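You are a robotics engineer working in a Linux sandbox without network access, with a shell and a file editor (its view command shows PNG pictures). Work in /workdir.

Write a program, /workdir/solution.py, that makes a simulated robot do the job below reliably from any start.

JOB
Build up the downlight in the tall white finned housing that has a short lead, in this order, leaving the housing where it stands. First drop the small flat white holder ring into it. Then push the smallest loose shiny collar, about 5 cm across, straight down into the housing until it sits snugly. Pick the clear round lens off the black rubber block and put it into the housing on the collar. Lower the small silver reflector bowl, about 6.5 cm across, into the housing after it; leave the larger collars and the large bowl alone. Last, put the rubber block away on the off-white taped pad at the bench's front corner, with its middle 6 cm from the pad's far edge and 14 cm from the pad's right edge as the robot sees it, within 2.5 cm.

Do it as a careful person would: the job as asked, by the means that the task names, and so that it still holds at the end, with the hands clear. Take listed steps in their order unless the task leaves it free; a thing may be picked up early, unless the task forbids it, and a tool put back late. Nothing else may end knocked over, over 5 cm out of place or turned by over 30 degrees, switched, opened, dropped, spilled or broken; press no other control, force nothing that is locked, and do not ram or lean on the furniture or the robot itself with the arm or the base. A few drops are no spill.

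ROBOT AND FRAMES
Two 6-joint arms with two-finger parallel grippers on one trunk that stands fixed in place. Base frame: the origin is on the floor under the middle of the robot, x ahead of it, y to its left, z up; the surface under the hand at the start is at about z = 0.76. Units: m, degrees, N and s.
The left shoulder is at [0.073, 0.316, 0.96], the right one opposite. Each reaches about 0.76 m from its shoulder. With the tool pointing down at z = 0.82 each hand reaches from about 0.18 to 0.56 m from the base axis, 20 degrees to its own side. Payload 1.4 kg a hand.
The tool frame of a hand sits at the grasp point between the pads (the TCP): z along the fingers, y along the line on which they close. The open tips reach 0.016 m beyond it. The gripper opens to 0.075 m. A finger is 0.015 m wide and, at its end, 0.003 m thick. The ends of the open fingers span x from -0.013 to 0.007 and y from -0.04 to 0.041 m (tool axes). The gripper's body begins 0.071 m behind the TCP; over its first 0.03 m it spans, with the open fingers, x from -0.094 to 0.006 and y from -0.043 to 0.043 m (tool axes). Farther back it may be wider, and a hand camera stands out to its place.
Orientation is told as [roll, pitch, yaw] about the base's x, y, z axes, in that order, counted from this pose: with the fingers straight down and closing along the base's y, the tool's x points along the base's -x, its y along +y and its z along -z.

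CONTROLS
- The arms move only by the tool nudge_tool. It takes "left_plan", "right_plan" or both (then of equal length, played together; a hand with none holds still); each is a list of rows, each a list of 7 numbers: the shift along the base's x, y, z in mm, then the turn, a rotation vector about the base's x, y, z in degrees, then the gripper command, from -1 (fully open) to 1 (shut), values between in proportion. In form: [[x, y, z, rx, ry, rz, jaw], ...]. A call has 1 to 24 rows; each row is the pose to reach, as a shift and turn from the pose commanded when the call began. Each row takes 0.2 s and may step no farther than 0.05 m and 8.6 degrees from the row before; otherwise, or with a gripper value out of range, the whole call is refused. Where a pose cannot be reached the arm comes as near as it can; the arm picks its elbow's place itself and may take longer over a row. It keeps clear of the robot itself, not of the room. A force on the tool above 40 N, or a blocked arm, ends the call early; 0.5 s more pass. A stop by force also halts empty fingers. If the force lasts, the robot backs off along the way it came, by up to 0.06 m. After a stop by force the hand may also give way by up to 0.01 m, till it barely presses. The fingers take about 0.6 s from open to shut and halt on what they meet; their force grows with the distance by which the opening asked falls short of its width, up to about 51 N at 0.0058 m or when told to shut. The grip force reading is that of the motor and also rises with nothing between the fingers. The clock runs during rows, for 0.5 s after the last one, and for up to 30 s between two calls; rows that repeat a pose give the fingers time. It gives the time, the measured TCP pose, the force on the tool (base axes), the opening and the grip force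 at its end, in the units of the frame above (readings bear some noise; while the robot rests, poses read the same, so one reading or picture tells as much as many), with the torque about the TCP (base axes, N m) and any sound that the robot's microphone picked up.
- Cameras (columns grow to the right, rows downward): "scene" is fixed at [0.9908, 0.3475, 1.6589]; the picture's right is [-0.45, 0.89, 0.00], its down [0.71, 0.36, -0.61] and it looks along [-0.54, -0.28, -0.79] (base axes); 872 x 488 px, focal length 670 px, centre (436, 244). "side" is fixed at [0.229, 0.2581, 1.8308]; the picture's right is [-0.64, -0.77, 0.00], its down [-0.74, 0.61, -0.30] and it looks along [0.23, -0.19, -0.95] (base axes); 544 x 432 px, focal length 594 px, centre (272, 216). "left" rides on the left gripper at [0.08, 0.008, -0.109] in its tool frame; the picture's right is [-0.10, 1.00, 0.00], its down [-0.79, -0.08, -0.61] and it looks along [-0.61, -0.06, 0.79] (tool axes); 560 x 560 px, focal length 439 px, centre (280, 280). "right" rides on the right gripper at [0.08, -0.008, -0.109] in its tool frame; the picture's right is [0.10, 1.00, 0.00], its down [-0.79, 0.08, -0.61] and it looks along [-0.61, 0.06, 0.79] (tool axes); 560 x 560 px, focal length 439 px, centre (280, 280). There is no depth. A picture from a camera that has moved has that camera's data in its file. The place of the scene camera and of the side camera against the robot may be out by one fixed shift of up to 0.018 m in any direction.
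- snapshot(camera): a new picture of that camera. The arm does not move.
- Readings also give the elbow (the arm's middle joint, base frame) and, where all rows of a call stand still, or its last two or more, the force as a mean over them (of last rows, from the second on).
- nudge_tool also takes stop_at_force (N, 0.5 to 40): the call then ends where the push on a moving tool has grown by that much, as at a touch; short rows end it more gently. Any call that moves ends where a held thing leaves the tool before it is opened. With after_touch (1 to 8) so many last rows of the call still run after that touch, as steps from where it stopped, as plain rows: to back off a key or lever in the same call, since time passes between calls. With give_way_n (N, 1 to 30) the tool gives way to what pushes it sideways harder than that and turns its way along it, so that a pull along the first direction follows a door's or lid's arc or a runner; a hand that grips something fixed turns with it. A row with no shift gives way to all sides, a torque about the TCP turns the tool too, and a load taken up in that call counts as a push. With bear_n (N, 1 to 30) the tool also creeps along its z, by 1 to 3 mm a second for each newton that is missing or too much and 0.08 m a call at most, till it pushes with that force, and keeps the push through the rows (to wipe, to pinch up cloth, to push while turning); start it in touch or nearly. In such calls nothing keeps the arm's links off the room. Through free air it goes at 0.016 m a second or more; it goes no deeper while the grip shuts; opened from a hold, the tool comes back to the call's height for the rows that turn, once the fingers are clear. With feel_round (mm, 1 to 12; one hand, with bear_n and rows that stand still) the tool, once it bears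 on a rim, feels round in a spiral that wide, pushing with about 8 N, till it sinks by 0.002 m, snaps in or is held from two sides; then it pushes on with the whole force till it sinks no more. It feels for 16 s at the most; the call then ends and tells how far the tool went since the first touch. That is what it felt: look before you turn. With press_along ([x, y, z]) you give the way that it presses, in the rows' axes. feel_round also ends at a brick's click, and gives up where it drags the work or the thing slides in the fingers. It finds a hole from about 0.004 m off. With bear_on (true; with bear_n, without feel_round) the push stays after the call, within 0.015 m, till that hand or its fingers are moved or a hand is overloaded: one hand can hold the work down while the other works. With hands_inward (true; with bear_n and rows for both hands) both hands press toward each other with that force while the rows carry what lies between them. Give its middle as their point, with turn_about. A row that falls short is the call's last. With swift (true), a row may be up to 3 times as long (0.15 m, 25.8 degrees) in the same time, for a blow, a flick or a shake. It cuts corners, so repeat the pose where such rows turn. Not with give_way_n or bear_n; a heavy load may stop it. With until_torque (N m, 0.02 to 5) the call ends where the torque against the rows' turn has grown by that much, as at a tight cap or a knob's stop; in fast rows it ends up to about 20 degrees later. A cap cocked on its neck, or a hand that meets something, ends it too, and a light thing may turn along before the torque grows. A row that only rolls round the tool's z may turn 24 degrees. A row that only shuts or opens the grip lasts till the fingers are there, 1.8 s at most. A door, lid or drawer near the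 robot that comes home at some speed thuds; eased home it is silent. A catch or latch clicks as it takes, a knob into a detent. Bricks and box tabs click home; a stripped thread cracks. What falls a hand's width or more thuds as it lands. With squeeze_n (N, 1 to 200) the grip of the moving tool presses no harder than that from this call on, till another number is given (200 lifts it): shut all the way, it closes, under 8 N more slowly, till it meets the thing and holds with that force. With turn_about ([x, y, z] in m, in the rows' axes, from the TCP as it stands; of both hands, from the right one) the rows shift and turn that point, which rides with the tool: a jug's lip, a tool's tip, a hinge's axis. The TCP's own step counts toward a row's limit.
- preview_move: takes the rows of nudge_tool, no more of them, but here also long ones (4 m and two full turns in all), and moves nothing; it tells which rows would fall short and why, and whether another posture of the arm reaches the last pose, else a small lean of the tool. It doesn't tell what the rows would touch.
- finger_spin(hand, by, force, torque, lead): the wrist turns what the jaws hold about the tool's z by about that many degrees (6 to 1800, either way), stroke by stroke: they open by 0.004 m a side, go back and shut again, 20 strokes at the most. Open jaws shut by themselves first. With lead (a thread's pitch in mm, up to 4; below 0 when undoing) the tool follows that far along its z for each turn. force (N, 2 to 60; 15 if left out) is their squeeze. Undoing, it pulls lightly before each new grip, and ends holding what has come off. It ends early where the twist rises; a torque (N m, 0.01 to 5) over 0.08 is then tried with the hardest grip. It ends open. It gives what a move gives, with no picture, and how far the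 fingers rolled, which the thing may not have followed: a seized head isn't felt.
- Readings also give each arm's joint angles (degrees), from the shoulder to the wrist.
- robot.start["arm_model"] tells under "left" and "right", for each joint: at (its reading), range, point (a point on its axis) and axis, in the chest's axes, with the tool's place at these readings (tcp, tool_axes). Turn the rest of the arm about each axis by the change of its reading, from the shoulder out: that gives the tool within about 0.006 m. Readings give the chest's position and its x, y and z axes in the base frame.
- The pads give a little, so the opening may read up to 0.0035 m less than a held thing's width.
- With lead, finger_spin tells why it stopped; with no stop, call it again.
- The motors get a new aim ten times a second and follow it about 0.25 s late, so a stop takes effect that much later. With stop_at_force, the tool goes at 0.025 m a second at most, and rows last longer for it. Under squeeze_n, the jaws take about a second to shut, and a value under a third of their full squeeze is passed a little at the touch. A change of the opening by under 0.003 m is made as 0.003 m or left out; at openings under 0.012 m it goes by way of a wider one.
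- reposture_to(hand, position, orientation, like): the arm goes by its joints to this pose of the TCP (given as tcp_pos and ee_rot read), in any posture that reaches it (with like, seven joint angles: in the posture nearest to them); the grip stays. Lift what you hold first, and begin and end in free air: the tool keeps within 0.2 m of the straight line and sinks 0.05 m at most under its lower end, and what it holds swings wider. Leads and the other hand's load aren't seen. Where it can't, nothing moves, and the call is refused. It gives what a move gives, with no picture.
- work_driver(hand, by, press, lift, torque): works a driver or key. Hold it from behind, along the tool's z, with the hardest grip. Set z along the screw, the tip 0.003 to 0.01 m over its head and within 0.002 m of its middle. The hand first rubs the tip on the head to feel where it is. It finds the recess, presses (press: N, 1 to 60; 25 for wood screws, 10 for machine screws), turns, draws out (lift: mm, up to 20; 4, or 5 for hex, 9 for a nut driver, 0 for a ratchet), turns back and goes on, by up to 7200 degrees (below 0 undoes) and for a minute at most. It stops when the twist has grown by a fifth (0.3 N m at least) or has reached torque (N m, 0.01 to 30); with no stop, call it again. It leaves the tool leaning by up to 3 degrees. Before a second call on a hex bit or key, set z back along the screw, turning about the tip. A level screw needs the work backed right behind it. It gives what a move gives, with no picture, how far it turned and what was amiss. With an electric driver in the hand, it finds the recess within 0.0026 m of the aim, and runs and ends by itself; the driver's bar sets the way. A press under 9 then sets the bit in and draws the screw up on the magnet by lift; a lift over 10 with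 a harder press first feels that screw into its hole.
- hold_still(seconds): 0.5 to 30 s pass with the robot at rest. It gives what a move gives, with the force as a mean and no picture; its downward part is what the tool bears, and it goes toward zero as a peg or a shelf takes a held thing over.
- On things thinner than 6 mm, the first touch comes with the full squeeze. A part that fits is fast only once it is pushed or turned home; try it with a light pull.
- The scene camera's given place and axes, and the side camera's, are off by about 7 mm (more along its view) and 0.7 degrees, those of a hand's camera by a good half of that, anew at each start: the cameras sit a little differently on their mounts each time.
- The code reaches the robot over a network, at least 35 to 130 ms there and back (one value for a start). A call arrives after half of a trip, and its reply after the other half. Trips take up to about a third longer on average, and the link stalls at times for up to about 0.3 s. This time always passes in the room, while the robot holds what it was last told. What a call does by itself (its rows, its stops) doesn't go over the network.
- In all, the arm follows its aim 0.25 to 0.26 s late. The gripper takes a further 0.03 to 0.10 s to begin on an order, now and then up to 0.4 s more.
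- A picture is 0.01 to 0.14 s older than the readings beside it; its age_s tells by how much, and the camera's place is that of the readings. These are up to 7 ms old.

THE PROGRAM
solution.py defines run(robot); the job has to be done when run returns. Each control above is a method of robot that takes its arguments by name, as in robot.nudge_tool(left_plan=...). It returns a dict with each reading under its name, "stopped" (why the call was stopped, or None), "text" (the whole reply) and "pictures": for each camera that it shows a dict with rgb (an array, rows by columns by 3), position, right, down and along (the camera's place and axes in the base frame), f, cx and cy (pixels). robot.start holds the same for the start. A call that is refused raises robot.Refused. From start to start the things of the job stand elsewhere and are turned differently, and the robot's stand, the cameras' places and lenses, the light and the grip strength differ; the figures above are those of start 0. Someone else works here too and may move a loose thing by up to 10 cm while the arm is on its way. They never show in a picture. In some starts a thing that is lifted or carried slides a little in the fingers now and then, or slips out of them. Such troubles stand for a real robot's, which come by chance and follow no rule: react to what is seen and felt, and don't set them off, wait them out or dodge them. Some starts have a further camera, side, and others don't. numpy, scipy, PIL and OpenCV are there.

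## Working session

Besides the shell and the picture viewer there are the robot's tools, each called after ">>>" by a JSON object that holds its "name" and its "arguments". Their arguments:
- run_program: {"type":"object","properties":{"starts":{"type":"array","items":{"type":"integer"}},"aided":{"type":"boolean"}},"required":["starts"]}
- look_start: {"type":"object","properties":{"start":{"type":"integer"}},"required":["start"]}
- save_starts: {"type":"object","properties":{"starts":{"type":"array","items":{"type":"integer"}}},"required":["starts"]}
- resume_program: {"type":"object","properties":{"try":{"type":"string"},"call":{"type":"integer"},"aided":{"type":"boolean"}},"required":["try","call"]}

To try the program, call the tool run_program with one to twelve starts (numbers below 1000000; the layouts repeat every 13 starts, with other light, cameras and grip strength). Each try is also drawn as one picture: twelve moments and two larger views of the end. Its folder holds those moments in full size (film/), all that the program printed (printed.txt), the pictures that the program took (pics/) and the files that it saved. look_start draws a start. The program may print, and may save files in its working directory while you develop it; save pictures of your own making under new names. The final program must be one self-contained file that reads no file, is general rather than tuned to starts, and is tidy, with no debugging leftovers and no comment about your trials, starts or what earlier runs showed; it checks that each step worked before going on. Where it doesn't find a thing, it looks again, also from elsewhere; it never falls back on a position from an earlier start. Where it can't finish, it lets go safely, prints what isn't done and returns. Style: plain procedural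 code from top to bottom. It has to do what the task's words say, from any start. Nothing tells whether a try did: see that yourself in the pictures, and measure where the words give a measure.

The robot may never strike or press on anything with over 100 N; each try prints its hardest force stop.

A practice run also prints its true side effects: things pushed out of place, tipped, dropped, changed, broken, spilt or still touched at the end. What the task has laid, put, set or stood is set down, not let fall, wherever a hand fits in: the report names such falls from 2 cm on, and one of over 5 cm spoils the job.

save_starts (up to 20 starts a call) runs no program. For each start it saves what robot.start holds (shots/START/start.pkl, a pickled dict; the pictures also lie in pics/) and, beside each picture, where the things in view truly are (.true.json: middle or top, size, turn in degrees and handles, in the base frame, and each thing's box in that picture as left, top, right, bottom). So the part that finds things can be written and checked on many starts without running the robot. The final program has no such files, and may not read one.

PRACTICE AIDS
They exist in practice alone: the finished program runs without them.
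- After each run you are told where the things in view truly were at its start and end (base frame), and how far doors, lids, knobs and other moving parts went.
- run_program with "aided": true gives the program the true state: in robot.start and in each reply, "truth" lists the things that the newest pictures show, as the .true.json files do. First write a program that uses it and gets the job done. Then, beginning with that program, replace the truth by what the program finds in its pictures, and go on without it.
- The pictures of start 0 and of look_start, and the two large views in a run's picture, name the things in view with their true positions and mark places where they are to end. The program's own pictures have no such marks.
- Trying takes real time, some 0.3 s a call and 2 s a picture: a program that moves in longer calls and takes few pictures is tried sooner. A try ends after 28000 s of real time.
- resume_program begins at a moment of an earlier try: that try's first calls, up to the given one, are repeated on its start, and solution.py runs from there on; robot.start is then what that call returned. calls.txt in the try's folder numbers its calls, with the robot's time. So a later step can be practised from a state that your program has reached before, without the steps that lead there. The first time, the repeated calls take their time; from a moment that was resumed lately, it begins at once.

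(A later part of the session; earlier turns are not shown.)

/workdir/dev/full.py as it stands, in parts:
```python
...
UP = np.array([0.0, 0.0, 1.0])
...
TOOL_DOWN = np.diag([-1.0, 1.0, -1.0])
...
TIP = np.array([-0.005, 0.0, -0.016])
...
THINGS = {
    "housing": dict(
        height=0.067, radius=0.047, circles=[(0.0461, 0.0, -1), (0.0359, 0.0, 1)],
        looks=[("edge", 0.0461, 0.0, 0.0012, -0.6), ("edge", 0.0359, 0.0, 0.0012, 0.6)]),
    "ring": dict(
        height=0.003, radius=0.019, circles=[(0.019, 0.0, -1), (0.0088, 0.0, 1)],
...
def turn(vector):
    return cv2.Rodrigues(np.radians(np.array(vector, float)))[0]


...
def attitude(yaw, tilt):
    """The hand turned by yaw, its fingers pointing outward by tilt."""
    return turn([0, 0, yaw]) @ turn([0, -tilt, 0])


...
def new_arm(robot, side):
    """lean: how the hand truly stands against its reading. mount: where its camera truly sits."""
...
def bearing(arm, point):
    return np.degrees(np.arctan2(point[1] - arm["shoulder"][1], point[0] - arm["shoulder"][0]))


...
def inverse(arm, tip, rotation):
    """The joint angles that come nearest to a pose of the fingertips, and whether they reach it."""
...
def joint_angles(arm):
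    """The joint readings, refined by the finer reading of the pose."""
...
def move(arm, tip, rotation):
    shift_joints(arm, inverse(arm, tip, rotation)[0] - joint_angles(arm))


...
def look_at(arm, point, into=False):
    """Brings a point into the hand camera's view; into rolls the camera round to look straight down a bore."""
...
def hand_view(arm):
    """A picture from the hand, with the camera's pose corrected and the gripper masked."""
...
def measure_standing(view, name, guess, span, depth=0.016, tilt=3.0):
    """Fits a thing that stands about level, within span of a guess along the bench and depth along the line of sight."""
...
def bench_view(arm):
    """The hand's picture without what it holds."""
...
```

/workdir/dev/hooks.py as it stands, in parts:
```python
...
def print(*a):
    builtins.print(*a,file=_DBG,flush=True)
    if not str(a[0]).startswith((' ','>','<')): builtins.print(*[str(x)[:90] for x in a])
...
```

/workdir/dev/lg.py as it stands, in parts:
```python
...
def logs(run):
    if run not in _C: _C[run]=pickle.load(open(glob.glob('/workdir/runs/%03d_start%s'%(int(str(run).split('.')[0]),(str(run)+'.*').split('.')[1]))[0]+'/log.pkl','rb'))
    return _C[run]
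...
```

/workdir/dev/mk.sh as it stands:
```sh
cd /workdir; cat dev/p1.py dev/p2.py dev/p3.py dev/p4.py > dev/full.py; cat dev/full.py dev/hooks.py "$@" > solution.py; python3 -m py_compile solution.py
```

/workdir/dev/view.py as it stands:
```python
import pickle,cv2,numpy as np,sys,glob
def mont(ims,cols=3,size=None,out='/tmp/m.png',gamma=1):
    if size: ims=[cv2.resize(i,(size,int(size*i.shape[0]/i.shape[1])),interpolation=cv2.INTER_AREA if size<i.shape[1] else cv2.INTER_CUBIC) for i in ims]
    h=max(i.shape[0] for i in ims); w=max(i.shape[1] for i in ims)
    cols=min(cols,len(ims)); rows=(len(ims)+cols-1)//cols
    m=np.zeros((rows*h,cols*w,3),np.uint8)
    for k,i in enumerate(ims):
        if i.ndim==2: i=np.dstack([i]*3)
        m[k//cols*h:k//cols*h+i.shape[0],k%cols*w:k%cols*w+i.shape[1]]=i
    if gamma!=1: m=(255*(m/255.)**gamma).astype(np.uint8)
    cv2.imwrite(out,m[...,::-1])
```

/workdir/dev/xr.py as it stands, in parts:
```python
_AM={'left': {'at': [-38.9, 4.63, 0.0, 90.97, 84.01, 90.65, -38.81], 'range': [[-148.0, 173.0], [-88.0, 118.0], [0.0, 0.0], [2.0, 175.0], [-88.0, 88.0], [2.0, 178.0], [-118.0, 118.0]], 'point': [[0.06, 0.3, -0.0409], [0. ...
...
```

```bash
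cd /workdir; S='s/^ *//; s/  */ /g; s/\[ /[/g; s/ F \[[^]]*\]//; s/ H \[[0-9 -]*\] t0//'; head -30 runs/035_start24/dbg.txt | sed "$S" | cut -c1-120; echo ...; awk '/> put_block_away/{c=1} c' runs/035_start24/dbg.txt | sed "$S" | grep -v "<look_at\|rise" | sed 's/ gap [0-9.]*\/[0-9]*//; s/ ref-H.*//' | cut -c1-130 | head -64
```

```text
> locate ['housing'] t=0.0 call=0
. 3 travel<look_at tip [394.8 210.4 984.8] gap 75.0/0
. 4 move<travel tip [515.4 154. 971. ] gap 75.0/0
> calibrate_mount [] t=4.1 call=5
< tip [515.4 154. 971. ] gap 75.0 True
[0] confirm housing [612.8 110.3 810.7] d [15.8 -4.7 -16.3] tilt [1.3 -2.7] q 0.37 err [69.8 -34.7 -16.3]
[1] confirm housing [580.8 115.7 829.2] d [31.3 -28.3 2.2] tilt [0.2 -0.2] q 0.13 err [37.8 -29.3 2.2]
. 7 travel<look_at tip [495.5 288. 984.8] gap 75.0/0
. 8 move<travel tip [483.1 416.2 996. ] gap 75.0/0
. 12 travel<look_at tip [487.8 285.7 981.3] gap 75.0/0
. 13 move<travel tip [515.8 149. 970.2] gap 75.0/0
[2] confirm housing [573.7 129.5 847.1] d [24.2 -14.5 20.1] tilt [-2.9 1.6] q 0.39 err [30.7 -15.5 20.1]
. 15 move<travel tip [512.6 179.1 994.9] gap 75.0/0
. 19 move<travel tip [520.9 152.8 972.3] gap 75.0/0
[3] confirm housing [571.3 127.3 847.7] d [21.8 -16.7 20.7] tilt [-0. 3.3] q 0.38 err [28.3 -17.7 20.7]
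. 21 move<travel tip [441.7 28.7 985.8] gap 75.0/0
. 25 move<travel tip [470.1 166.1 971.2] gap 75.0/0
[4] confirm housing [555.9 127.3 843.8] d [-6.6 3.3 16.8] tilt [-1.1 -5.9] q 0.88 err [12.9 -17.7 16.8]
> build_in ['ring'] t=20.1 call=28
> locate ['ring'] t=20.1 call=28
. 31 move<travel tip [463.6 289.8 911.5] gap 75.0/0
[5] confirm ring [495. 299. 768.6] d [-1.5 -0.5 5.6] tilt [0.6 0. ] q 0.99 err [2. -1. 5.6]
> take ['ring', 23] t=23.1 call=32
. 33 gap>52.0 tip [462.2 287.7 911.2] gap 52.0/0
. 34 move<travel tip [496.3 296.6 875.2] gap 52.0/0
. 35 move<travel tip [494.9 297.1 801.6] gap 52.0/0
[6] confirm ring [494. 303.8 775.4] d [-1.1 6.5 6.9] tilt [2.8 -0.5] q 0.99 err [1. 3.8 12.4]
. 37 move<take tip [492.1 302.7 784.8] gap 52.0/0
[7] confirm ring [493. 299.1 775.2] d [-0.6 -2.6 0.1] tilt [0.2 0. ] q 0.99 err [0. -0.9 12.2]
. 39 move<take tip [492.8 298.3 771.3] gap 52.0/0
...
> put_block_away [] t=169.4 call=222
. 223 put_block_away<g tip [202.2 383.2 1075.2]
[89] block_and_goal block [335.2 126.4 784. ] d [-5.8 -5.6 -0. ] tilt [-0. -0.] yaw -0 q 0.97 err [-4.8 -13.6 -0. ]
[90] block_and_goal block [234.9 -420.9 784. ] d [-4.1 -0.9 -0. ] tilt [-0. -0.] yaw 42 q 0.30 err [-105.1 -560.9 -0. ]
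[91] block_and_goal block [491. 96.8 784. ] d [10.5 -8.2 0. ] tilt [0. 0.] yaw -33 q 0.33 err [151. -43.2 0. ]
[92] block_and_goal block [494.9 569.4 784. ] d [6.9 -5.1 -0. ] tilt [-0. 0.] yaw -78 q 0.31 err [154.9 429.4 -0. ]
[93] block_and_goal block [338.1 126.4 784. ] d [1.6 1.9 0. ] tilt [0. 0.] yaw 0 q 0.92 err [-1.9 -13.6 0. ]
[94] block_and_goal block [770.6 -359.9 784. ] d [9.6 -8.9 -0. ] tilt [-0. -0.] yaw -80 q 0.29 err [430.6 -499.9 -0. ]
[95] block_and_goal block [577.7 147. 784. ] d [10.2 -15. -0. ] tilt [-0. -0.] yaw -77 q 0.24 err [237.7 7. -0. ]
[96] block_and_goal block [183.9 157. 784. ] d [3.4 16. 0. ] tilt [-0. 0.] yaw -86 q 0.36 err [-156.1 17. 0. ]
block/goal [336.6 126.4 784. 399.5 -210.5 762. ]
> locate ['block'] t=171.2 call=225
. 229 move<travel tip [313.2 138.6 933.3]
[97] confirm block [331.3 118. 786.9] d [5.8 -3. 2.9] tilt [-0.6 0.6] yaw -2 q 0.94 err [-8.7 -22. 2.9]
> take ['block', 27] t=174.8 call=230
. 231 gap>60.0 tip [312.8 139.3 933.6]
. 232 move<travel tip [334. 120.1 875.9]
. 233 move<travel tip [332.7 119.4 822.4]
[98] confirm block [332.5 120.4 798.1] d [-0.5 0.7 11.2] tilt [-1.4 4.1] yaw -2 q 0.97 err [-7.5 -19.6 14.1]
. 235 move<take tip [337.4 119.7 809.7]
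. 236 trim<settle tip [336.3 120.8 809.3]
[99] confirm block [337. 124.1 797. ] d [1.5 2.7 -1.4] tilt [0.1 -0.1] yaw -2 q 0.98 err [-3. -15.9 13. ]
. 238 move<take tip [335.5 124.8 783.3]
. 239 gap>0.0 tip [335.8 124.8 782.3]
. 240 move<take tip [334.5 125.2 801.1] blo-H [-203 -2] bot 778 t0
[100] see_load block [336.7 125.4 813.5] d [0.9 1. -2.3] tilt [0.2 -2. ] yaw -2 q 0.94 err [-2.3 -17.6 11.5]
> set_down [] t=186.0 call=241
. 243 travel<set_down tip [347.1 56.6 875.8] blo-H [-188 -69] bot 852 t0
. 244 travel<set_down tip [359.7 -8.1 875.4] blo-H [-175 -132] bot 850 t1
. 245 travel<set_down tip [371.8 -76.6 875.4] blo-H [-161 -199] bot 849 t1
. 246 travel<set_down tip [386.4 -144.7 874.2] blo-H [-145 -266] bot 846 t1
. 247 move<travel tip [399.9 -213.6 877.9] blo-H [-140 -320] bot 824 t0
. 248 move<travel tip [404.3 -219.6 832.4] blo-H [-146 -310] bot 762 t0
[101] see_load block [405.6 -221.7 846.7] d [0.3 -1.2 1.8] tilt [-5.1 -3.3] yaw -57 q 0.63 err [9.6 -56.7 60.7]
> lower_till_borne [] t=192.8 call=249
. 250 move<lower_till_borne tip [393.6 -201.2 790.3] blo-H [-143 -316] bot 762 t0
. 251 trim<settle tip [402.9 -216.1 793.8] blo-H [-131 -332] bot 762 t4
. 252 trim<settle tip [400. -213.2 790.8] blo-H [-133 -330] bot 762 t3
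. 253 trim<lower_till_borne tip [400.6 -214.2 788.4] blo-H [-133 -330] bot 762 t1
. 254 lower_till_borne<g tip [400.7 -214.5 790.2] blo-H [-133 -330] bot 762 t1
< tip [400.7 -214.5 790.2] gap 28.6 None
release block top [402.3 -217. 804.5] off [1.6 -2.5 14.2]
TRUE [('block', [0.409, -0.185, 0.774], 1, [0.762, 0.786]), ('housing', [0.542, 0.145, 0.794], 0, [0.76, 0.828])]
. 255 gap>60.0 tip [400.6 -214.9 788.3] blo-H [-133 -330] bot 762 t0
TRUE [('block', [0.409, -0.185, 0.774], 0, [0.762, 0.786]), ('housing', [0.542, 0.145, 0.794], 0, [0.76, 0.828])]
. 258 put_block_away<g tip [210.5 391.5 1075.8] blo-H [-133 -330] bot 762 t0
[102] block_and_goal block [402.2 -201.1 784. ] d [10.2 -4.6 -0. ] tilt [0. 0.] yaw -55 q 0.73 err [-6.8 -16.1 -2. ]
[103] block_and_goal block [235.8 -420.2 784. ] d [-4.7 -0.2 -0. ] tilt [-0. -0.] yaw 42 q 0.26 err [-173.2 -235.2 -2. ]
[104] block_and_goal block [483.1 109.3 784. ] d [2.6 4.3 0. ] tilt [0. -0.] yaw -92 q 0.31 err [74.1 294.3 -2. ]
[105] block_and_goal block [495. 569.5 784. ] d [7. -3.5 -0. ] tilt [-0. -0.] yaw -79 q 0.38 err [86. 754.5 -2. ]
[106] block_and_goal block [406.9 -200. 784. ] d [5.9 -5. -0. ] tilt [0. 0.] yaw -55 q 0.98 err [-2.1 -15. -2. ]
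[107] block_and_goal block [770.1 -361. 784. ] d [9.1 -10. -0. ] tilt [0. -0.] yaw -79 q 0.26 err [361.1 -176. -2. ]
[108] block_and_goal block [556.1 166.6 784. ] d [-11.4 4.6 0. ] tilt [0. 0.] yaw 1 q 0.23 err [147.1 351.6 -2. ]
[109] block_and_goal block [175.9 164.4 784. ] d [-4.6 20.4 0. ] tilt [-0. -0.] yaw 77 q 0.29 err [-233.1 349.4 -2. ]
block/goal [404.5 -200.5 784. 399.5 -210.4 762. ]
> locate ['block'] t=201.8 call=260
. 266 move<travel tip [359.9 -134.4 914.8] blo-H [-133 -330] bot 762 t0
[110] confirm block [397.5 -214.3 821.6] d [-9. 21.7 37.6] tilt [-0.1 -0.2] yaw -58 q 0.63 err [-11.5 -29.3 35.6]
[111] confirm block [483.8 -206.5 793.6] d [-14.2 2.5 9.6] tilt [0. -0.2] yaw -59 q 0.30 err [74.8 -21.5 7.6]
[112] confirm block [389. -201. 820.2] d [-12. -6. 36.2] tilt [-0.2 0. ] yaw -57 q 0.43 err [-20. -16. 34.2]
. 270 move<travel tip [518.6 178.1 931.2] blo-H [-133 -330] bot 762 t0
[113] confirm block [662.5 98.9 773.7] d [4. -10.1 -10.3] tilt [0.1 -0. ] yaw -88 q 0.26 err [253.5 283.9 -12.3]
[114] confirm block [573.6 126.2 766. ] d [6.1 -35.8 -18. ] tilt [-0.1 0.1] yaw 58 q 0.34 err [164.6 311.2 -20. ]
. 273 move<travel tip [514.9 426.1 1001. ] blo-H [-133 -330] bot 762 t0
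```

```bash
cd /workdir; cat > dev/t16.py <<'E'
import sys; sys.path.insert(0,'/workdir/dev')
from lg import *
src=open('/workdir/dev/xr.py').read().split('def _resumed')[0]; exec(src)
NM=dict(housing='downlight housing',ring='holder ring',collar='reflector collar',lens='lens',reflector='reflector',block='rubber block')
arm=dict(model=_AM['left'],chest=np.array([0,0,.96]),lean=np.eye(3),side='left'); arm['shoulder']=arm['chest']+arm['model']['point'][0]
for d in sorted(glob.glob('/workdir/runs/03[15]_start*')):
    r=d.split('/')[-1]; run='%d.%s'%(int(r[:3]),r.split('start')[1]); L=logs(run); rows=[]
    for i,l in enumerate(L):
        if not (l['tag'].startswith('confirm') or l['tag']=='look_inside housing') or l['found']['quality']<0.62 or not l['truth']: continue
        t=l['truth'].get(NM[l['name']])
        if not t or not t.get('foot_top_z'): continue
        true=np.r_[t['centre'][:2],t['foot_top_z'][0]+THINGS[l['name']]['height']]
        v=l['view']; f=l['found']
        if np.linalg.norm(f['top']-true)>0.08: continue
        top=v['tcp']+turn(-f['tilt'])@(f['top']-v['tcp'])
        R=v['tool']@TOOL_DOWN
        a,ok=inverse(arm,v['tcp']+R@TIP,R)
        rows.append((a[2],(top-true)[2]*1e3,a[1],a[3]))
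    rows=np.array(rows); s=''
    for lo,hi in ((0,32),(32,42),(42,52),(52,62),(62,75),(75,90),(90,140)):
        k=(rows[:,0]>=lo)&(rows[:,0]<hi); s+=' | %d-%d: '%(lo,hi)+('%3.0f..%3.0f'%(rows[k,1].min(),rows[k,1].max()) if k.any() else '        ')
    print(run,s)
E
python3 dev/t16.py
```

```text
31.13  | 0-32:   4..  8 | 32-42:   4..  7 | 42-52:   5..  7 | 52-62:  -3..  3 | 62-75:  -3..  0 | 75-90:   4..  5 | 90-140:   3..  5
31.14  | 0-32:   5..  5 | 32-42:   3..  6 | 42-52:   3..  4 | 52-62:   2..  4 | 62-75:  -3..  4 | 75-90:   3..  3 | 90-140:   0..  3
31.19  | 0-32:   2.. 18 | 32-42:  -2.. 11 | 42-52:   8.. 11 | 52-62:  -1.. -1 | 62-75:   2..  2 | 75-90:   2.. 11 | 90-140:   3..  8
31.21  | 0-32:   4.. 11 | 32-42:   3..  7 | 42-52:   5..  5 | 52-62:   4..  4 | 62-75:   1..  4 | 75-90:   2..  6 | 90-140:   3..  7
31.23  | 0-32:          | 32-42:   0..  2 | 42-52:   0..  0 | 52-62:   1..  5 | 62-75:  -0..  3 | 75-90:  -1..  3 | 90-140:   0..  3
31.25  | 0-32:          | 32-42:   1..  3 | 42-52:   2..  3 | 52-62:   1..  3 | 62-75:          | 75-90:   1..  4 | 90-140:  -3..  2
35.15  | 0-32:  15.. 15 | 32-42:          | 42-52:   4..  9 | 52-62:          | 62-75:  -1..  7 | 75-90:   5..  8 | 90-140:  -0..  7
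35.16  | 0-32:  29.. 35 | 32-42:          | 42-52:          | 52-62:   4..  4 | 62-75:          | 75-90:          | 90-140:         
35.17  | 0-32:   3..  4 | 32-42:   1..  3 | 42-52:  -1..  3 | 52-62:          | 62-75:          | 75-90:   1..  2 | 90-140:   0..  2
35.18  | 0-32:   7..  9 | 32-42:  -1..  5 | 42-52:   2..  5 | 52-62:  -2..  4 | 62-75:          | 75-90:  -1..  3 | 90-140:   1..  5
35.20  | 0-32:  -8..  9 | 32-42:   0..  9 | 42-52:   6..  7 | 52-62:          | 62-75:   1..  5 | 75-90:          | 90-140:   4..  8
35.22  | 0-32:   5.. 16 | 32-42:  -3..  8 | 42-52:   5..  7 | 52-62:   7..  7 | 62-75:   0..  0 | 75-90:  -1..  9 | 90-140:   4..  6
35.24  | 0-32:  16.. 35 | 32-42:          | 42-52:  21.. 21 | 52-62:   6..  8 | 62-75:   3.. 16 | 75-90:          | 90-140:   2.. 15
35.26  | 0-32:   4..  9 | 32-42:   4..  6 | 42-52:          | 52-62:  -1..  3 | 62-75:  -1.. -1 | 75-90:   2..  4 | 90-140:   2..  4
```

```bash
cd /workdir; cat > dev/x11.py <<'E'

def _run(robot):
    arm=new_arm(robot,'left'); P=builtins.print
    robot.hold_still(seconds=.5); T={x['name']:x for x in robot.start['truth']}; H=np.r_[T[NM['housing']]['centre'][:2],.827]
    look_at(arm,H+[-.1,0,0]); bench_view(arm); yaw=bearing(arm,H); out=turn([0,0,yaw])[:,0]
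    def go(r,z,tilt):
        move(arm,H+r*out+z*UP,attitude(yaw,tilt)); v=hand_view(arm)
        f=max((measure_standing(v,'housing',H+d*out,.035,.04,6.) for d in (0,.05)),key=lambda f:f['quality'])
        top=v['tcp']+turn(-f['tilt'])@(f['top']-v['tcp']); e=turn([0,0,-yaw])@(H-top)*1e3
        P('r%4.0f z%3.0f t%2d'%(r*1e3,z*1e3,tilt),joint_angles(arm)[1:4],'aim-q',(arm['aim']-joint_angles(arm))[1:4],'q%.2f'%f['quality'],'tcp err',e,'lean',(turn([0,0,-yaw])@-f['tilt'])[:2])
    for r in (-.08,-.04,-.02,0,.02,.04,.06,.02,-.02,-.08): go(r,.11,15)
    for z in (.11,.07,.11,.15): go(.06,z,25)
    for r in (-.04,0,.03,.06,0): go(r,.06,12)
E
sh dev/mk.sh dev/x11.py
```

```text
(no output)
```

>>> {"name": "run_program", "arguments": {"starts": [24], "aided": true}}

```text
start 24: the program crashed; ended at 8 s after 13 calls; force stops 1, the hardest at 40 N; side effects: none; picture: runs/042_start24/film.png
truly, at the start (base frame, m): holder ring middle [0.493, 0.3, 0.762], turned -178.0 degrees; downlight housing middle [0.543, 0.145, 0.794], turned 35.0 degrees; reflector collar middle [0.36, 0.04, 0.774], turned -90.0 degrees; first housing mouth top [0.543, 0.145, 0.775], turned 43.0 degrees; lens middle [0.34, 0.14, 0.785], turned -90.0 degrees; reflector middle [0.38, 0.24, 0.776], turned -90.0 degrees; rubber block middle [0.34, 0.14, 0.772], turned -90.0 degrees; taped work pad top [0.334, -0.182, 0.762], turned -90.0 degrees; right driver bit middle [0.325, -0.305, 0.917], turned to -0.0 degrees (shut 0.0, open 360.0); tape roll middle [0.449, -0.368, 0.786], turned -90.0 degrees; right torque collar middle [0.325, -0.305, 0.971], turned to 60.0 degrees (shut 0.0, open 200.0); right start lever middle [0.338, -0.326, 1.057], turned to -0.0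 degrees (shut 0.0, open 4.0); LED test bulb middle [0.367, -0.501, 0.69], turned 0.0 degrees; rail light plug middle [0.504, -0.511, 0.701], turned 180.0 degrees; electric screwdriver middle [0.326, -0.305, 1.085], turned -60.0 degrees; tissue paper middle [0.264, -0.215, 0.762], its own corners [[0.224, -0.196, 0.762], [0.245, -0.255, 0.762], [0.303, -0.233, 0.762], [0.282, -0.175, 0.762]], 100% lying open
truly, at the end (base frame, m): holder ring middle [0.493, 0.3, 0.762], turned -178.0 degrees; downlight housing middle [0.543, 0.145, 0.794], turned 35.0 degrees; reflector collar middle [0.36, 0.04, 0.774], turned -90.0 degrees; first housing mouth top [0.543, 0.145, 0.775], turned 43.0 degrees; reflector middle [0.38, 0.24, 0.776], turned -90.0 degrees; rubber block middle [0.34, 0.14, 0.772], turned -90.0 degrees; taped work pad top [0.334, -0.182, 0.762], turned -90.0 degrees; right driver bit middle [0.325, -0.305, 0.917], turned to -0.0 degrees (shut 0.0, open 360.0); tape roll middle [0.449, -0.368, 0.786], turned -90.0 degrees; downlight lead middle [0.569, 0.103, 0.764]; right torque collar middle [0.325, -0.305, 0.971], turned to 60.0 degrees (shut 0.0, open 200.0); lead connector middle [0.575, 0.064, 0.763], turned 5.0 degrees; right start lever middle [0.338, -0.326, 1.057], turned to -0.0 degrees (shut 0.0, open 4.0); LED test bulb middle [0.367, -0.501, 0.69], turned 0.0 degrees; screw bag middle [0.622, -0.061, 0.784]; rail light plug middle [0.504, -0.511, 0.701], turned 180.0 degrees
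truly, parts that move: right driver bit turns from 0 (shut) to 360 (open) degrees: -0 at the start, -0 to -0 on the way, -0 at the end; right torque collar turns from 0 (shut) to 200 (open) degrees: 60 at the start, 60 to 60 on the way, 60 at the end; right start lever turns from 0 (shut) to 4 (open) degrees: -0 at the start, -0 to -0 on the way, -0 at the end
r -80 z110 t15 [31.5 69.9 63.9] aim-q [-1.2  0.6 -0.5] q0.93 tcp err [-2.7 11.3 -9. ] lean [-1.   6.2]
r -40 z110 t15 [43.1 51.7 70.9] aim-q [ 0.6 -1.3  0.8] q0.92 tcp err [ -7.5   7.9 -13.8] lean [-0.9  7.2]
r -20 z110 t15 [50.9 36.2 75.9] aim-q [ 1.4 -1.3  2.7] q0.92 tcp err [-17.2   9.8 -25.7] lean [-1.   9.4]
r   0 z110 t15 [58.  23.2 71.6] aim-q [0.4 0.4 9.6] q0.28 tcp err [-113.5   20.4   40.4] lean [-2.6  0.8]
calls 13 pics 6 real 10 s cpu 1
Traceback (most recent call last):
  File "solution.py", line 1195, in run
    try: _run(_Count(robot))
         ~~~~^^^^^^^^^^^^^^^
  File "solution.py", line 1209, in _run
    for r in (-.08,-.04,-.02,0,.02,.04,.06,.02,-.02,-.08): go(r,.11,15)
                                                           ~~^^^^^^^^^^
  File "solution.py", line 1205, in go
    move(arm,H+r*out+z*UP,attitude(yaw,tilt)); v=hand_view(arm)
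    ~~~~^^^^^^^^^^^^^^^^^^^^^^^^^^^^^^^^^^^^^
  File "solution.py", line 245, in move
    shift_joints(arm, inverse(arm, tip, rotation)[0] - joint_angles(arm))
    ~~~~~~~~~~~~^^^^^^^^^^^^^^^^^^^^^^^^^^^^^^^^^^^^^^^^^^^^^^^^^^^^^^^^^
  File "solution.py", line 237, in shift_joints
    drive(arm, np.where(way == 0, arm["aim"], aim))
    ~~~~~^^^^^^^^^^^^^^^^^^^^^^^^^^^^^^^^^^^^^^^^^^
  File "solution.py", line 1149, in drive
    try: _drive(arm,aim)
         ~~~~~~^^^^^^^^^
  File "solution.py", line 223, in drive
    raise RuntimeError(arm["reply"]["stopped"])
RuntimeError: stopped (left hand): the force on the tool passed its limit at 40 N (the readings are from after the stop); the commanded pose is now the measured one
```

View /workdir/runs/042_start24/film.png

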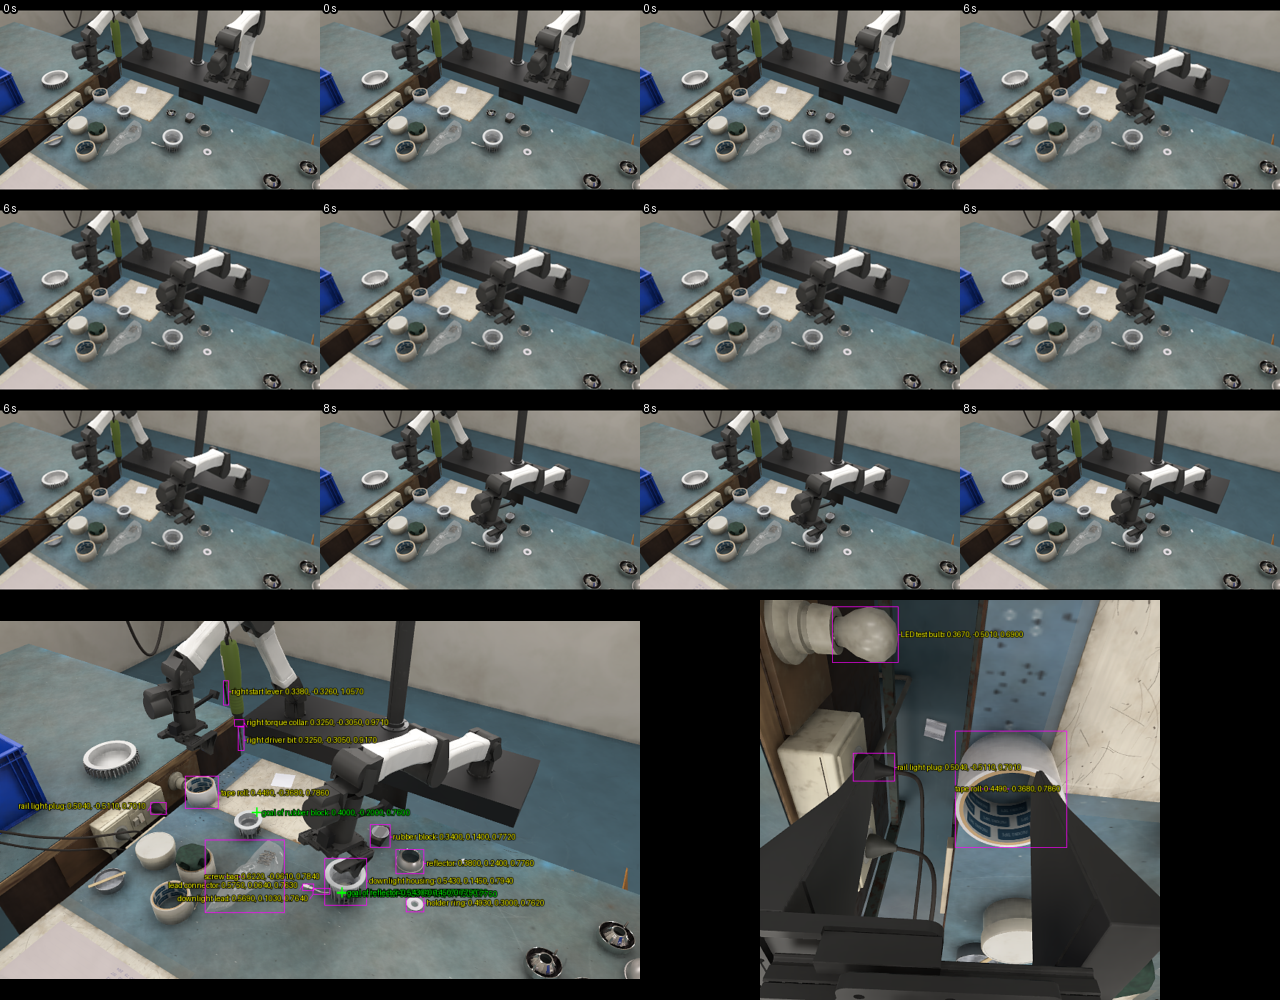

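```bash
cd /workdir; python3 dev/lg.py "35.22:3,7,10,13,16,19" "dict(half=130,K=1.8,cols=3,dots=True,mask=True)"
```

```text
(no output)
```

View /tmp/m.png

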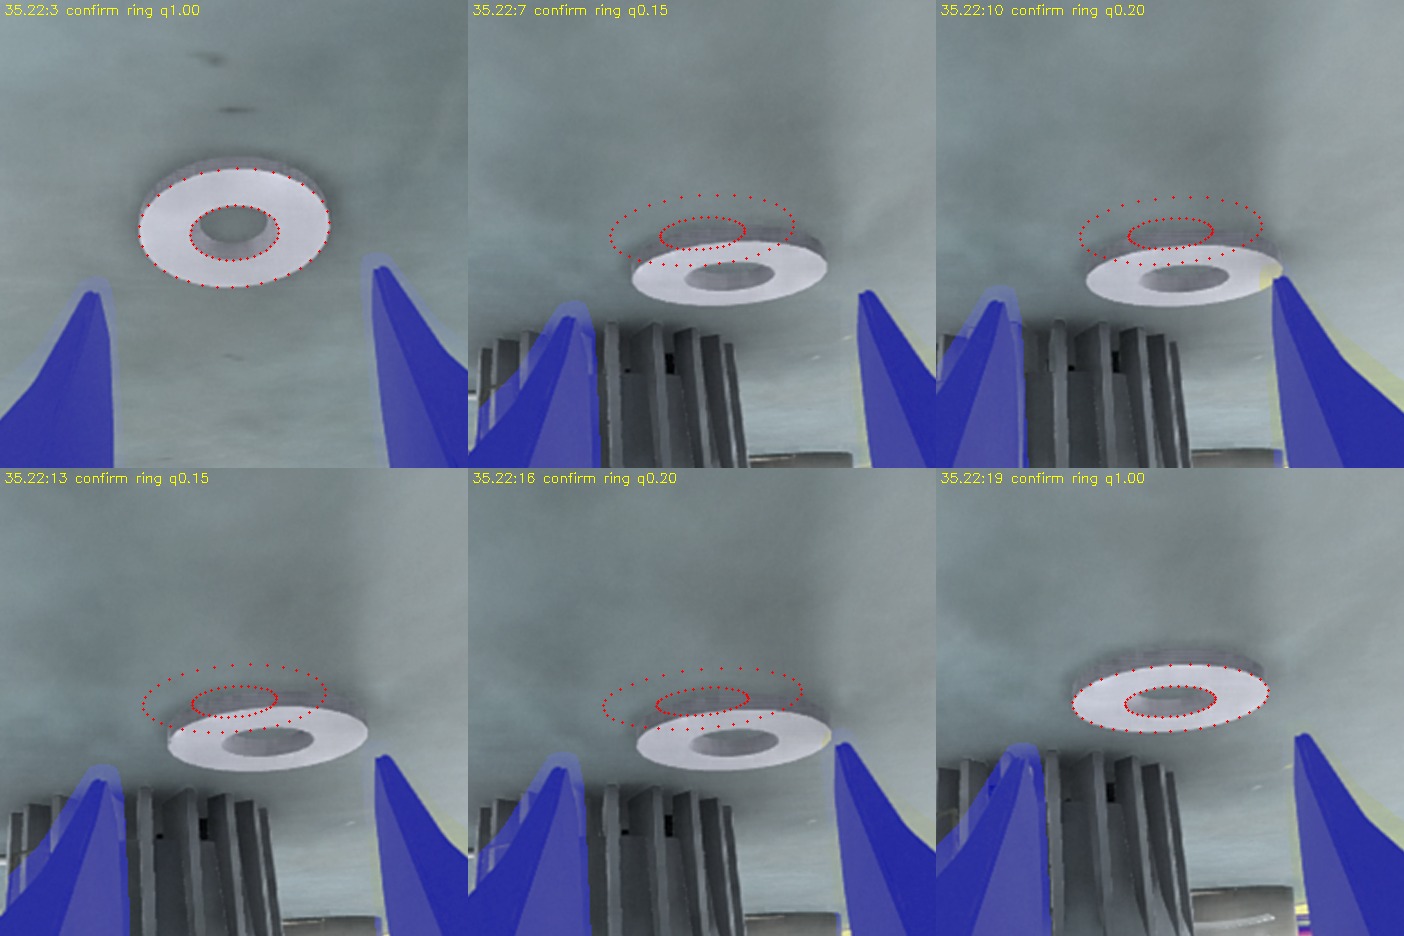

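```bash
cd /workdir; S='s/^ *//; s/  */ /g; s/\[ /[/g; s/ F \[[^]]*\]//; s/ H \[[0-9 -]*\] t0//; s/ len-H.*//'; for f in runs/035_start26 runs/031_start13; do grep -B8 "raised take.*missed the refl" $f/dbg.txt | sed "$S" | cut -c1-140; done; grep -B42 "raised line_up.*would not" runs/035_start22/dbg.txt | sed "$S" | sed 's/ err.*//; s/ gap [0-9./]*//' | cut -c1-130
```

```text
. 163 move<travel tip [394. 349. 822.1] gap 53.6/0
[64] confirm reflector [395.6 348.1 788.9] d [1.1 -0. 2.3] tilt [0.2 0.7] q 0.80 err [-2.4 2.1 3.9]
. 165 gap>20.0 tip [392.9 348.7 820.8] gap 20.6/0
. 166 move<take tip [394.7 348.5 799.4] gap 20.6/0
[65] confirm reflector [396.1 346.2 788.6] d [-0.1 -1.7 -0.4] tilt [0. 0.] q 0.79 err [-1.9 0.2 3.6]
. 168 move<take tip [394.6 346.5 778.5] gap 20.6/0
. 169 gap>41.0 tip [395. 346.5 778.2] gap 28.9/0
. 170 gap>20.0 tip [394.9 346.4 778.1] gap 18.9/0
< raised take RuntimeError('the fingers missed the reflector')
. 168 move<travel tip [475.3 341.2 823.1] gap 51.5/0
[61] confirm reflector [476.4 342.6 789.2] d [0.7 1.1 1.1] tilt [0.9 2.2] q 0.78 err [-3.6 2.6 4.2]
. 170 gap>20.0 tip [474.2 341. 820.1] gap 21.6/0
. 171 move<take tip [477. 343. 799.6] gap 21.6/0
[62] confirm reflector [478.4 339.7 789.3] d [0.1 -2.1 -0.2] tilt [0.1 -0.2] q 0.80 err [-1.6 -0.3 4.3]
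. 173 move<take tip [479. 340.4 779.9] gap 21.6/0
. 174 gap>41.0 tip [477.7 339.8 778.8] gap 29.4/0
. 175 gap>20.0 tip [477.6 340.3 778.8] gap 20.4/0
< raised take RuntimeError('the fingers missed the reflector')
. 259 trim<settle tip [620.6 197.9 846. ] ref-H [0 -1] bot 826 t1
. 260 trim<settle tip [620.9 198. 845.6] ref-H [0 -1] bot 826 t1
> line_up [0.001] t=231.9 call=260
. 261 move<rise tip [619.7 199.8 870.2] ref-H [-10 2] bot 835 t2
. 262 move<travel tip [616.4 199.2 874.3] ref-H [-2 -2] bot 855 t2
. 263 move<travel tip [616.8 199.6 864.1] ref-H [-4 -2] bot 841 t1
[80] see_load reflector [617.7 199.7 872.4] d [0. 0. 0.] tilt [0.1 -0.1] q 0.64
[81] confirm housing [619.2 201.7 834. ] d [0.8 2.7 0.1] tilt [-0.2 -0.3] q 0.61
. 265 move<line_up tip [616.6 201. 853.3] ref-H [-4 -1] bot 829 t1
[82] see_load reflector [617.4 201.1 861.6] d [0. 0. 0.] tilt [0.2 -0.2] q 0.67
[83] confirm housing [618.8 202.3 833.9] d [-0.2 0.5 -0.1] tilt [-0.1 0. ] q 0.76
. 267 trim<line_up tip [619. 203.9 856.1] ref-H [-2 1] bot 832 t2
[84] see_load reflector [619.7 203.8 864.5] d [0. 0. 0.] tilt [0.7 -0.8] q 0.63
[85] confirm housing [618.9 202.9 833.7] d [0.1 0.5 -0.2] tilt [-0. -0.1] q 0.76
. 269 trim<line_up tip [616.9 202. 857.4] ref-H [-3 0] bot 834 t2
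[86] see_load reflector [617.7 202. 865.7] d [0. 0. 0.] tilt [0.4 -0.2] q 0.60
[87] confirm housing [618. 201.7 833.6] d [-0.8 -1.2 -0.2] tilt [0.1 0.3] q 0.76
. 271 trim<line_up tip [618.9 201.4 852.3] ref-H [-1 -1] bot 829 t2
[88] see_load reflector [619.7 201.5 860.7] d [0. 0. 0.] tilt [0.1 -0.7] q 0.48
[89] confirm housing [618.2 201.9 832.3] d [0. 0.3 -1.3] tilt [0.2 0.1] q 0.77
. 273 trim<line_up tip [617.4 202. 849.6] ref-H [-3 0] bot 827 t2
[90] see_load reflector [618.2 202. 858. ] d [0. 0. 0.] tilt [0. -0.3] q 0.53
[91] confirm housing [618.1 201.8 832.5] d [-0.2 0. 0.2] tilt [-0.2 0. ] q 0.71
. 275 trim<line_up tip [614.1 202.8 853.2] ref-H [-6 0] bot 831 t1
[92] see_load reflector [613.4 203. 865.1] d [-1.7 0.2 3.6] tilt [-1.2 0.1] q 0.82
[93] confirm housing [619.1 202.2 833.6] d [1. 0.3 1.1] tilt [0.2 0.1] q 0.69
. 277 trim<line_up tip [621.6 202.3 849. ] ref-H [1 0] bot 826 t2
[94] see_load reflector [619.7 203.4 858.8] d [-0.9 0.8 -2.2] tilt [-1.3 -1. ] q 0.83
[95] confirm housing [618.5 202.7 831.8] d [-0.6 0.6 -1.8] tilt [0.1 0.2] q 0.80
. 279 trim<line_up tip [620.4 201.8 848.3] ref-H [0 0] bot 825 t2
[96] see_load reflector [618.5 201.9 859.3] d [-0.1 -1. 1.2] tilt [-1.7 -1.6] q 0.87
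[97] confirm housing [618.7 201.1 832.9] d [0. -1.5 1.1] tilt [-0.3 -0.2] q 0.76
. 281 trim<line_up tip [619.9 202.2 849.5] ref-H [-1 0] bot 825 t2
[98] see_load reflector [618. 202.2 860.5] d [0. 0. 0.] tilt [-1.4 -1.3] q 0.87
[99] confirm housing [619.1 202. 834.2] d [0.6 0.7 1.3] tilt [0. -0.1] q 0.69
. 283 trim<line_up tip [619.7 202.8 849.1] ref-H [-1 1] bot 825 t2
[100] see_load reflector [617.8 202.7 860.1] d [0. 0. 0.] tilt [-1.2 -1.3] q 0.68
[101] confirm housing [618.7 202.2 833.8] d [-0.4 0.3 -0.3] tilt [0.1 -0. ] q 0.71
. 285 trim<line_up tip [619.6 202.8 849.1] ref-H [-1 1] bot 825 t2
[102] see_load reflector [617.7 202.7 860.1] d [0. 0. 0.] tilt [-1.3 -1.3] q 0.79
[103] confirm housing [618.7 201.9 833.8] d [0. -0.2 -0.1] tilt [-0. -0.1] q 0.71
. 287 trim<line_up tip [619.7 202.8 849.2] ref-H [-1 1] bot 825 t2
< raised line_up RuntimeError('the reflector would not line up with the housing')
```

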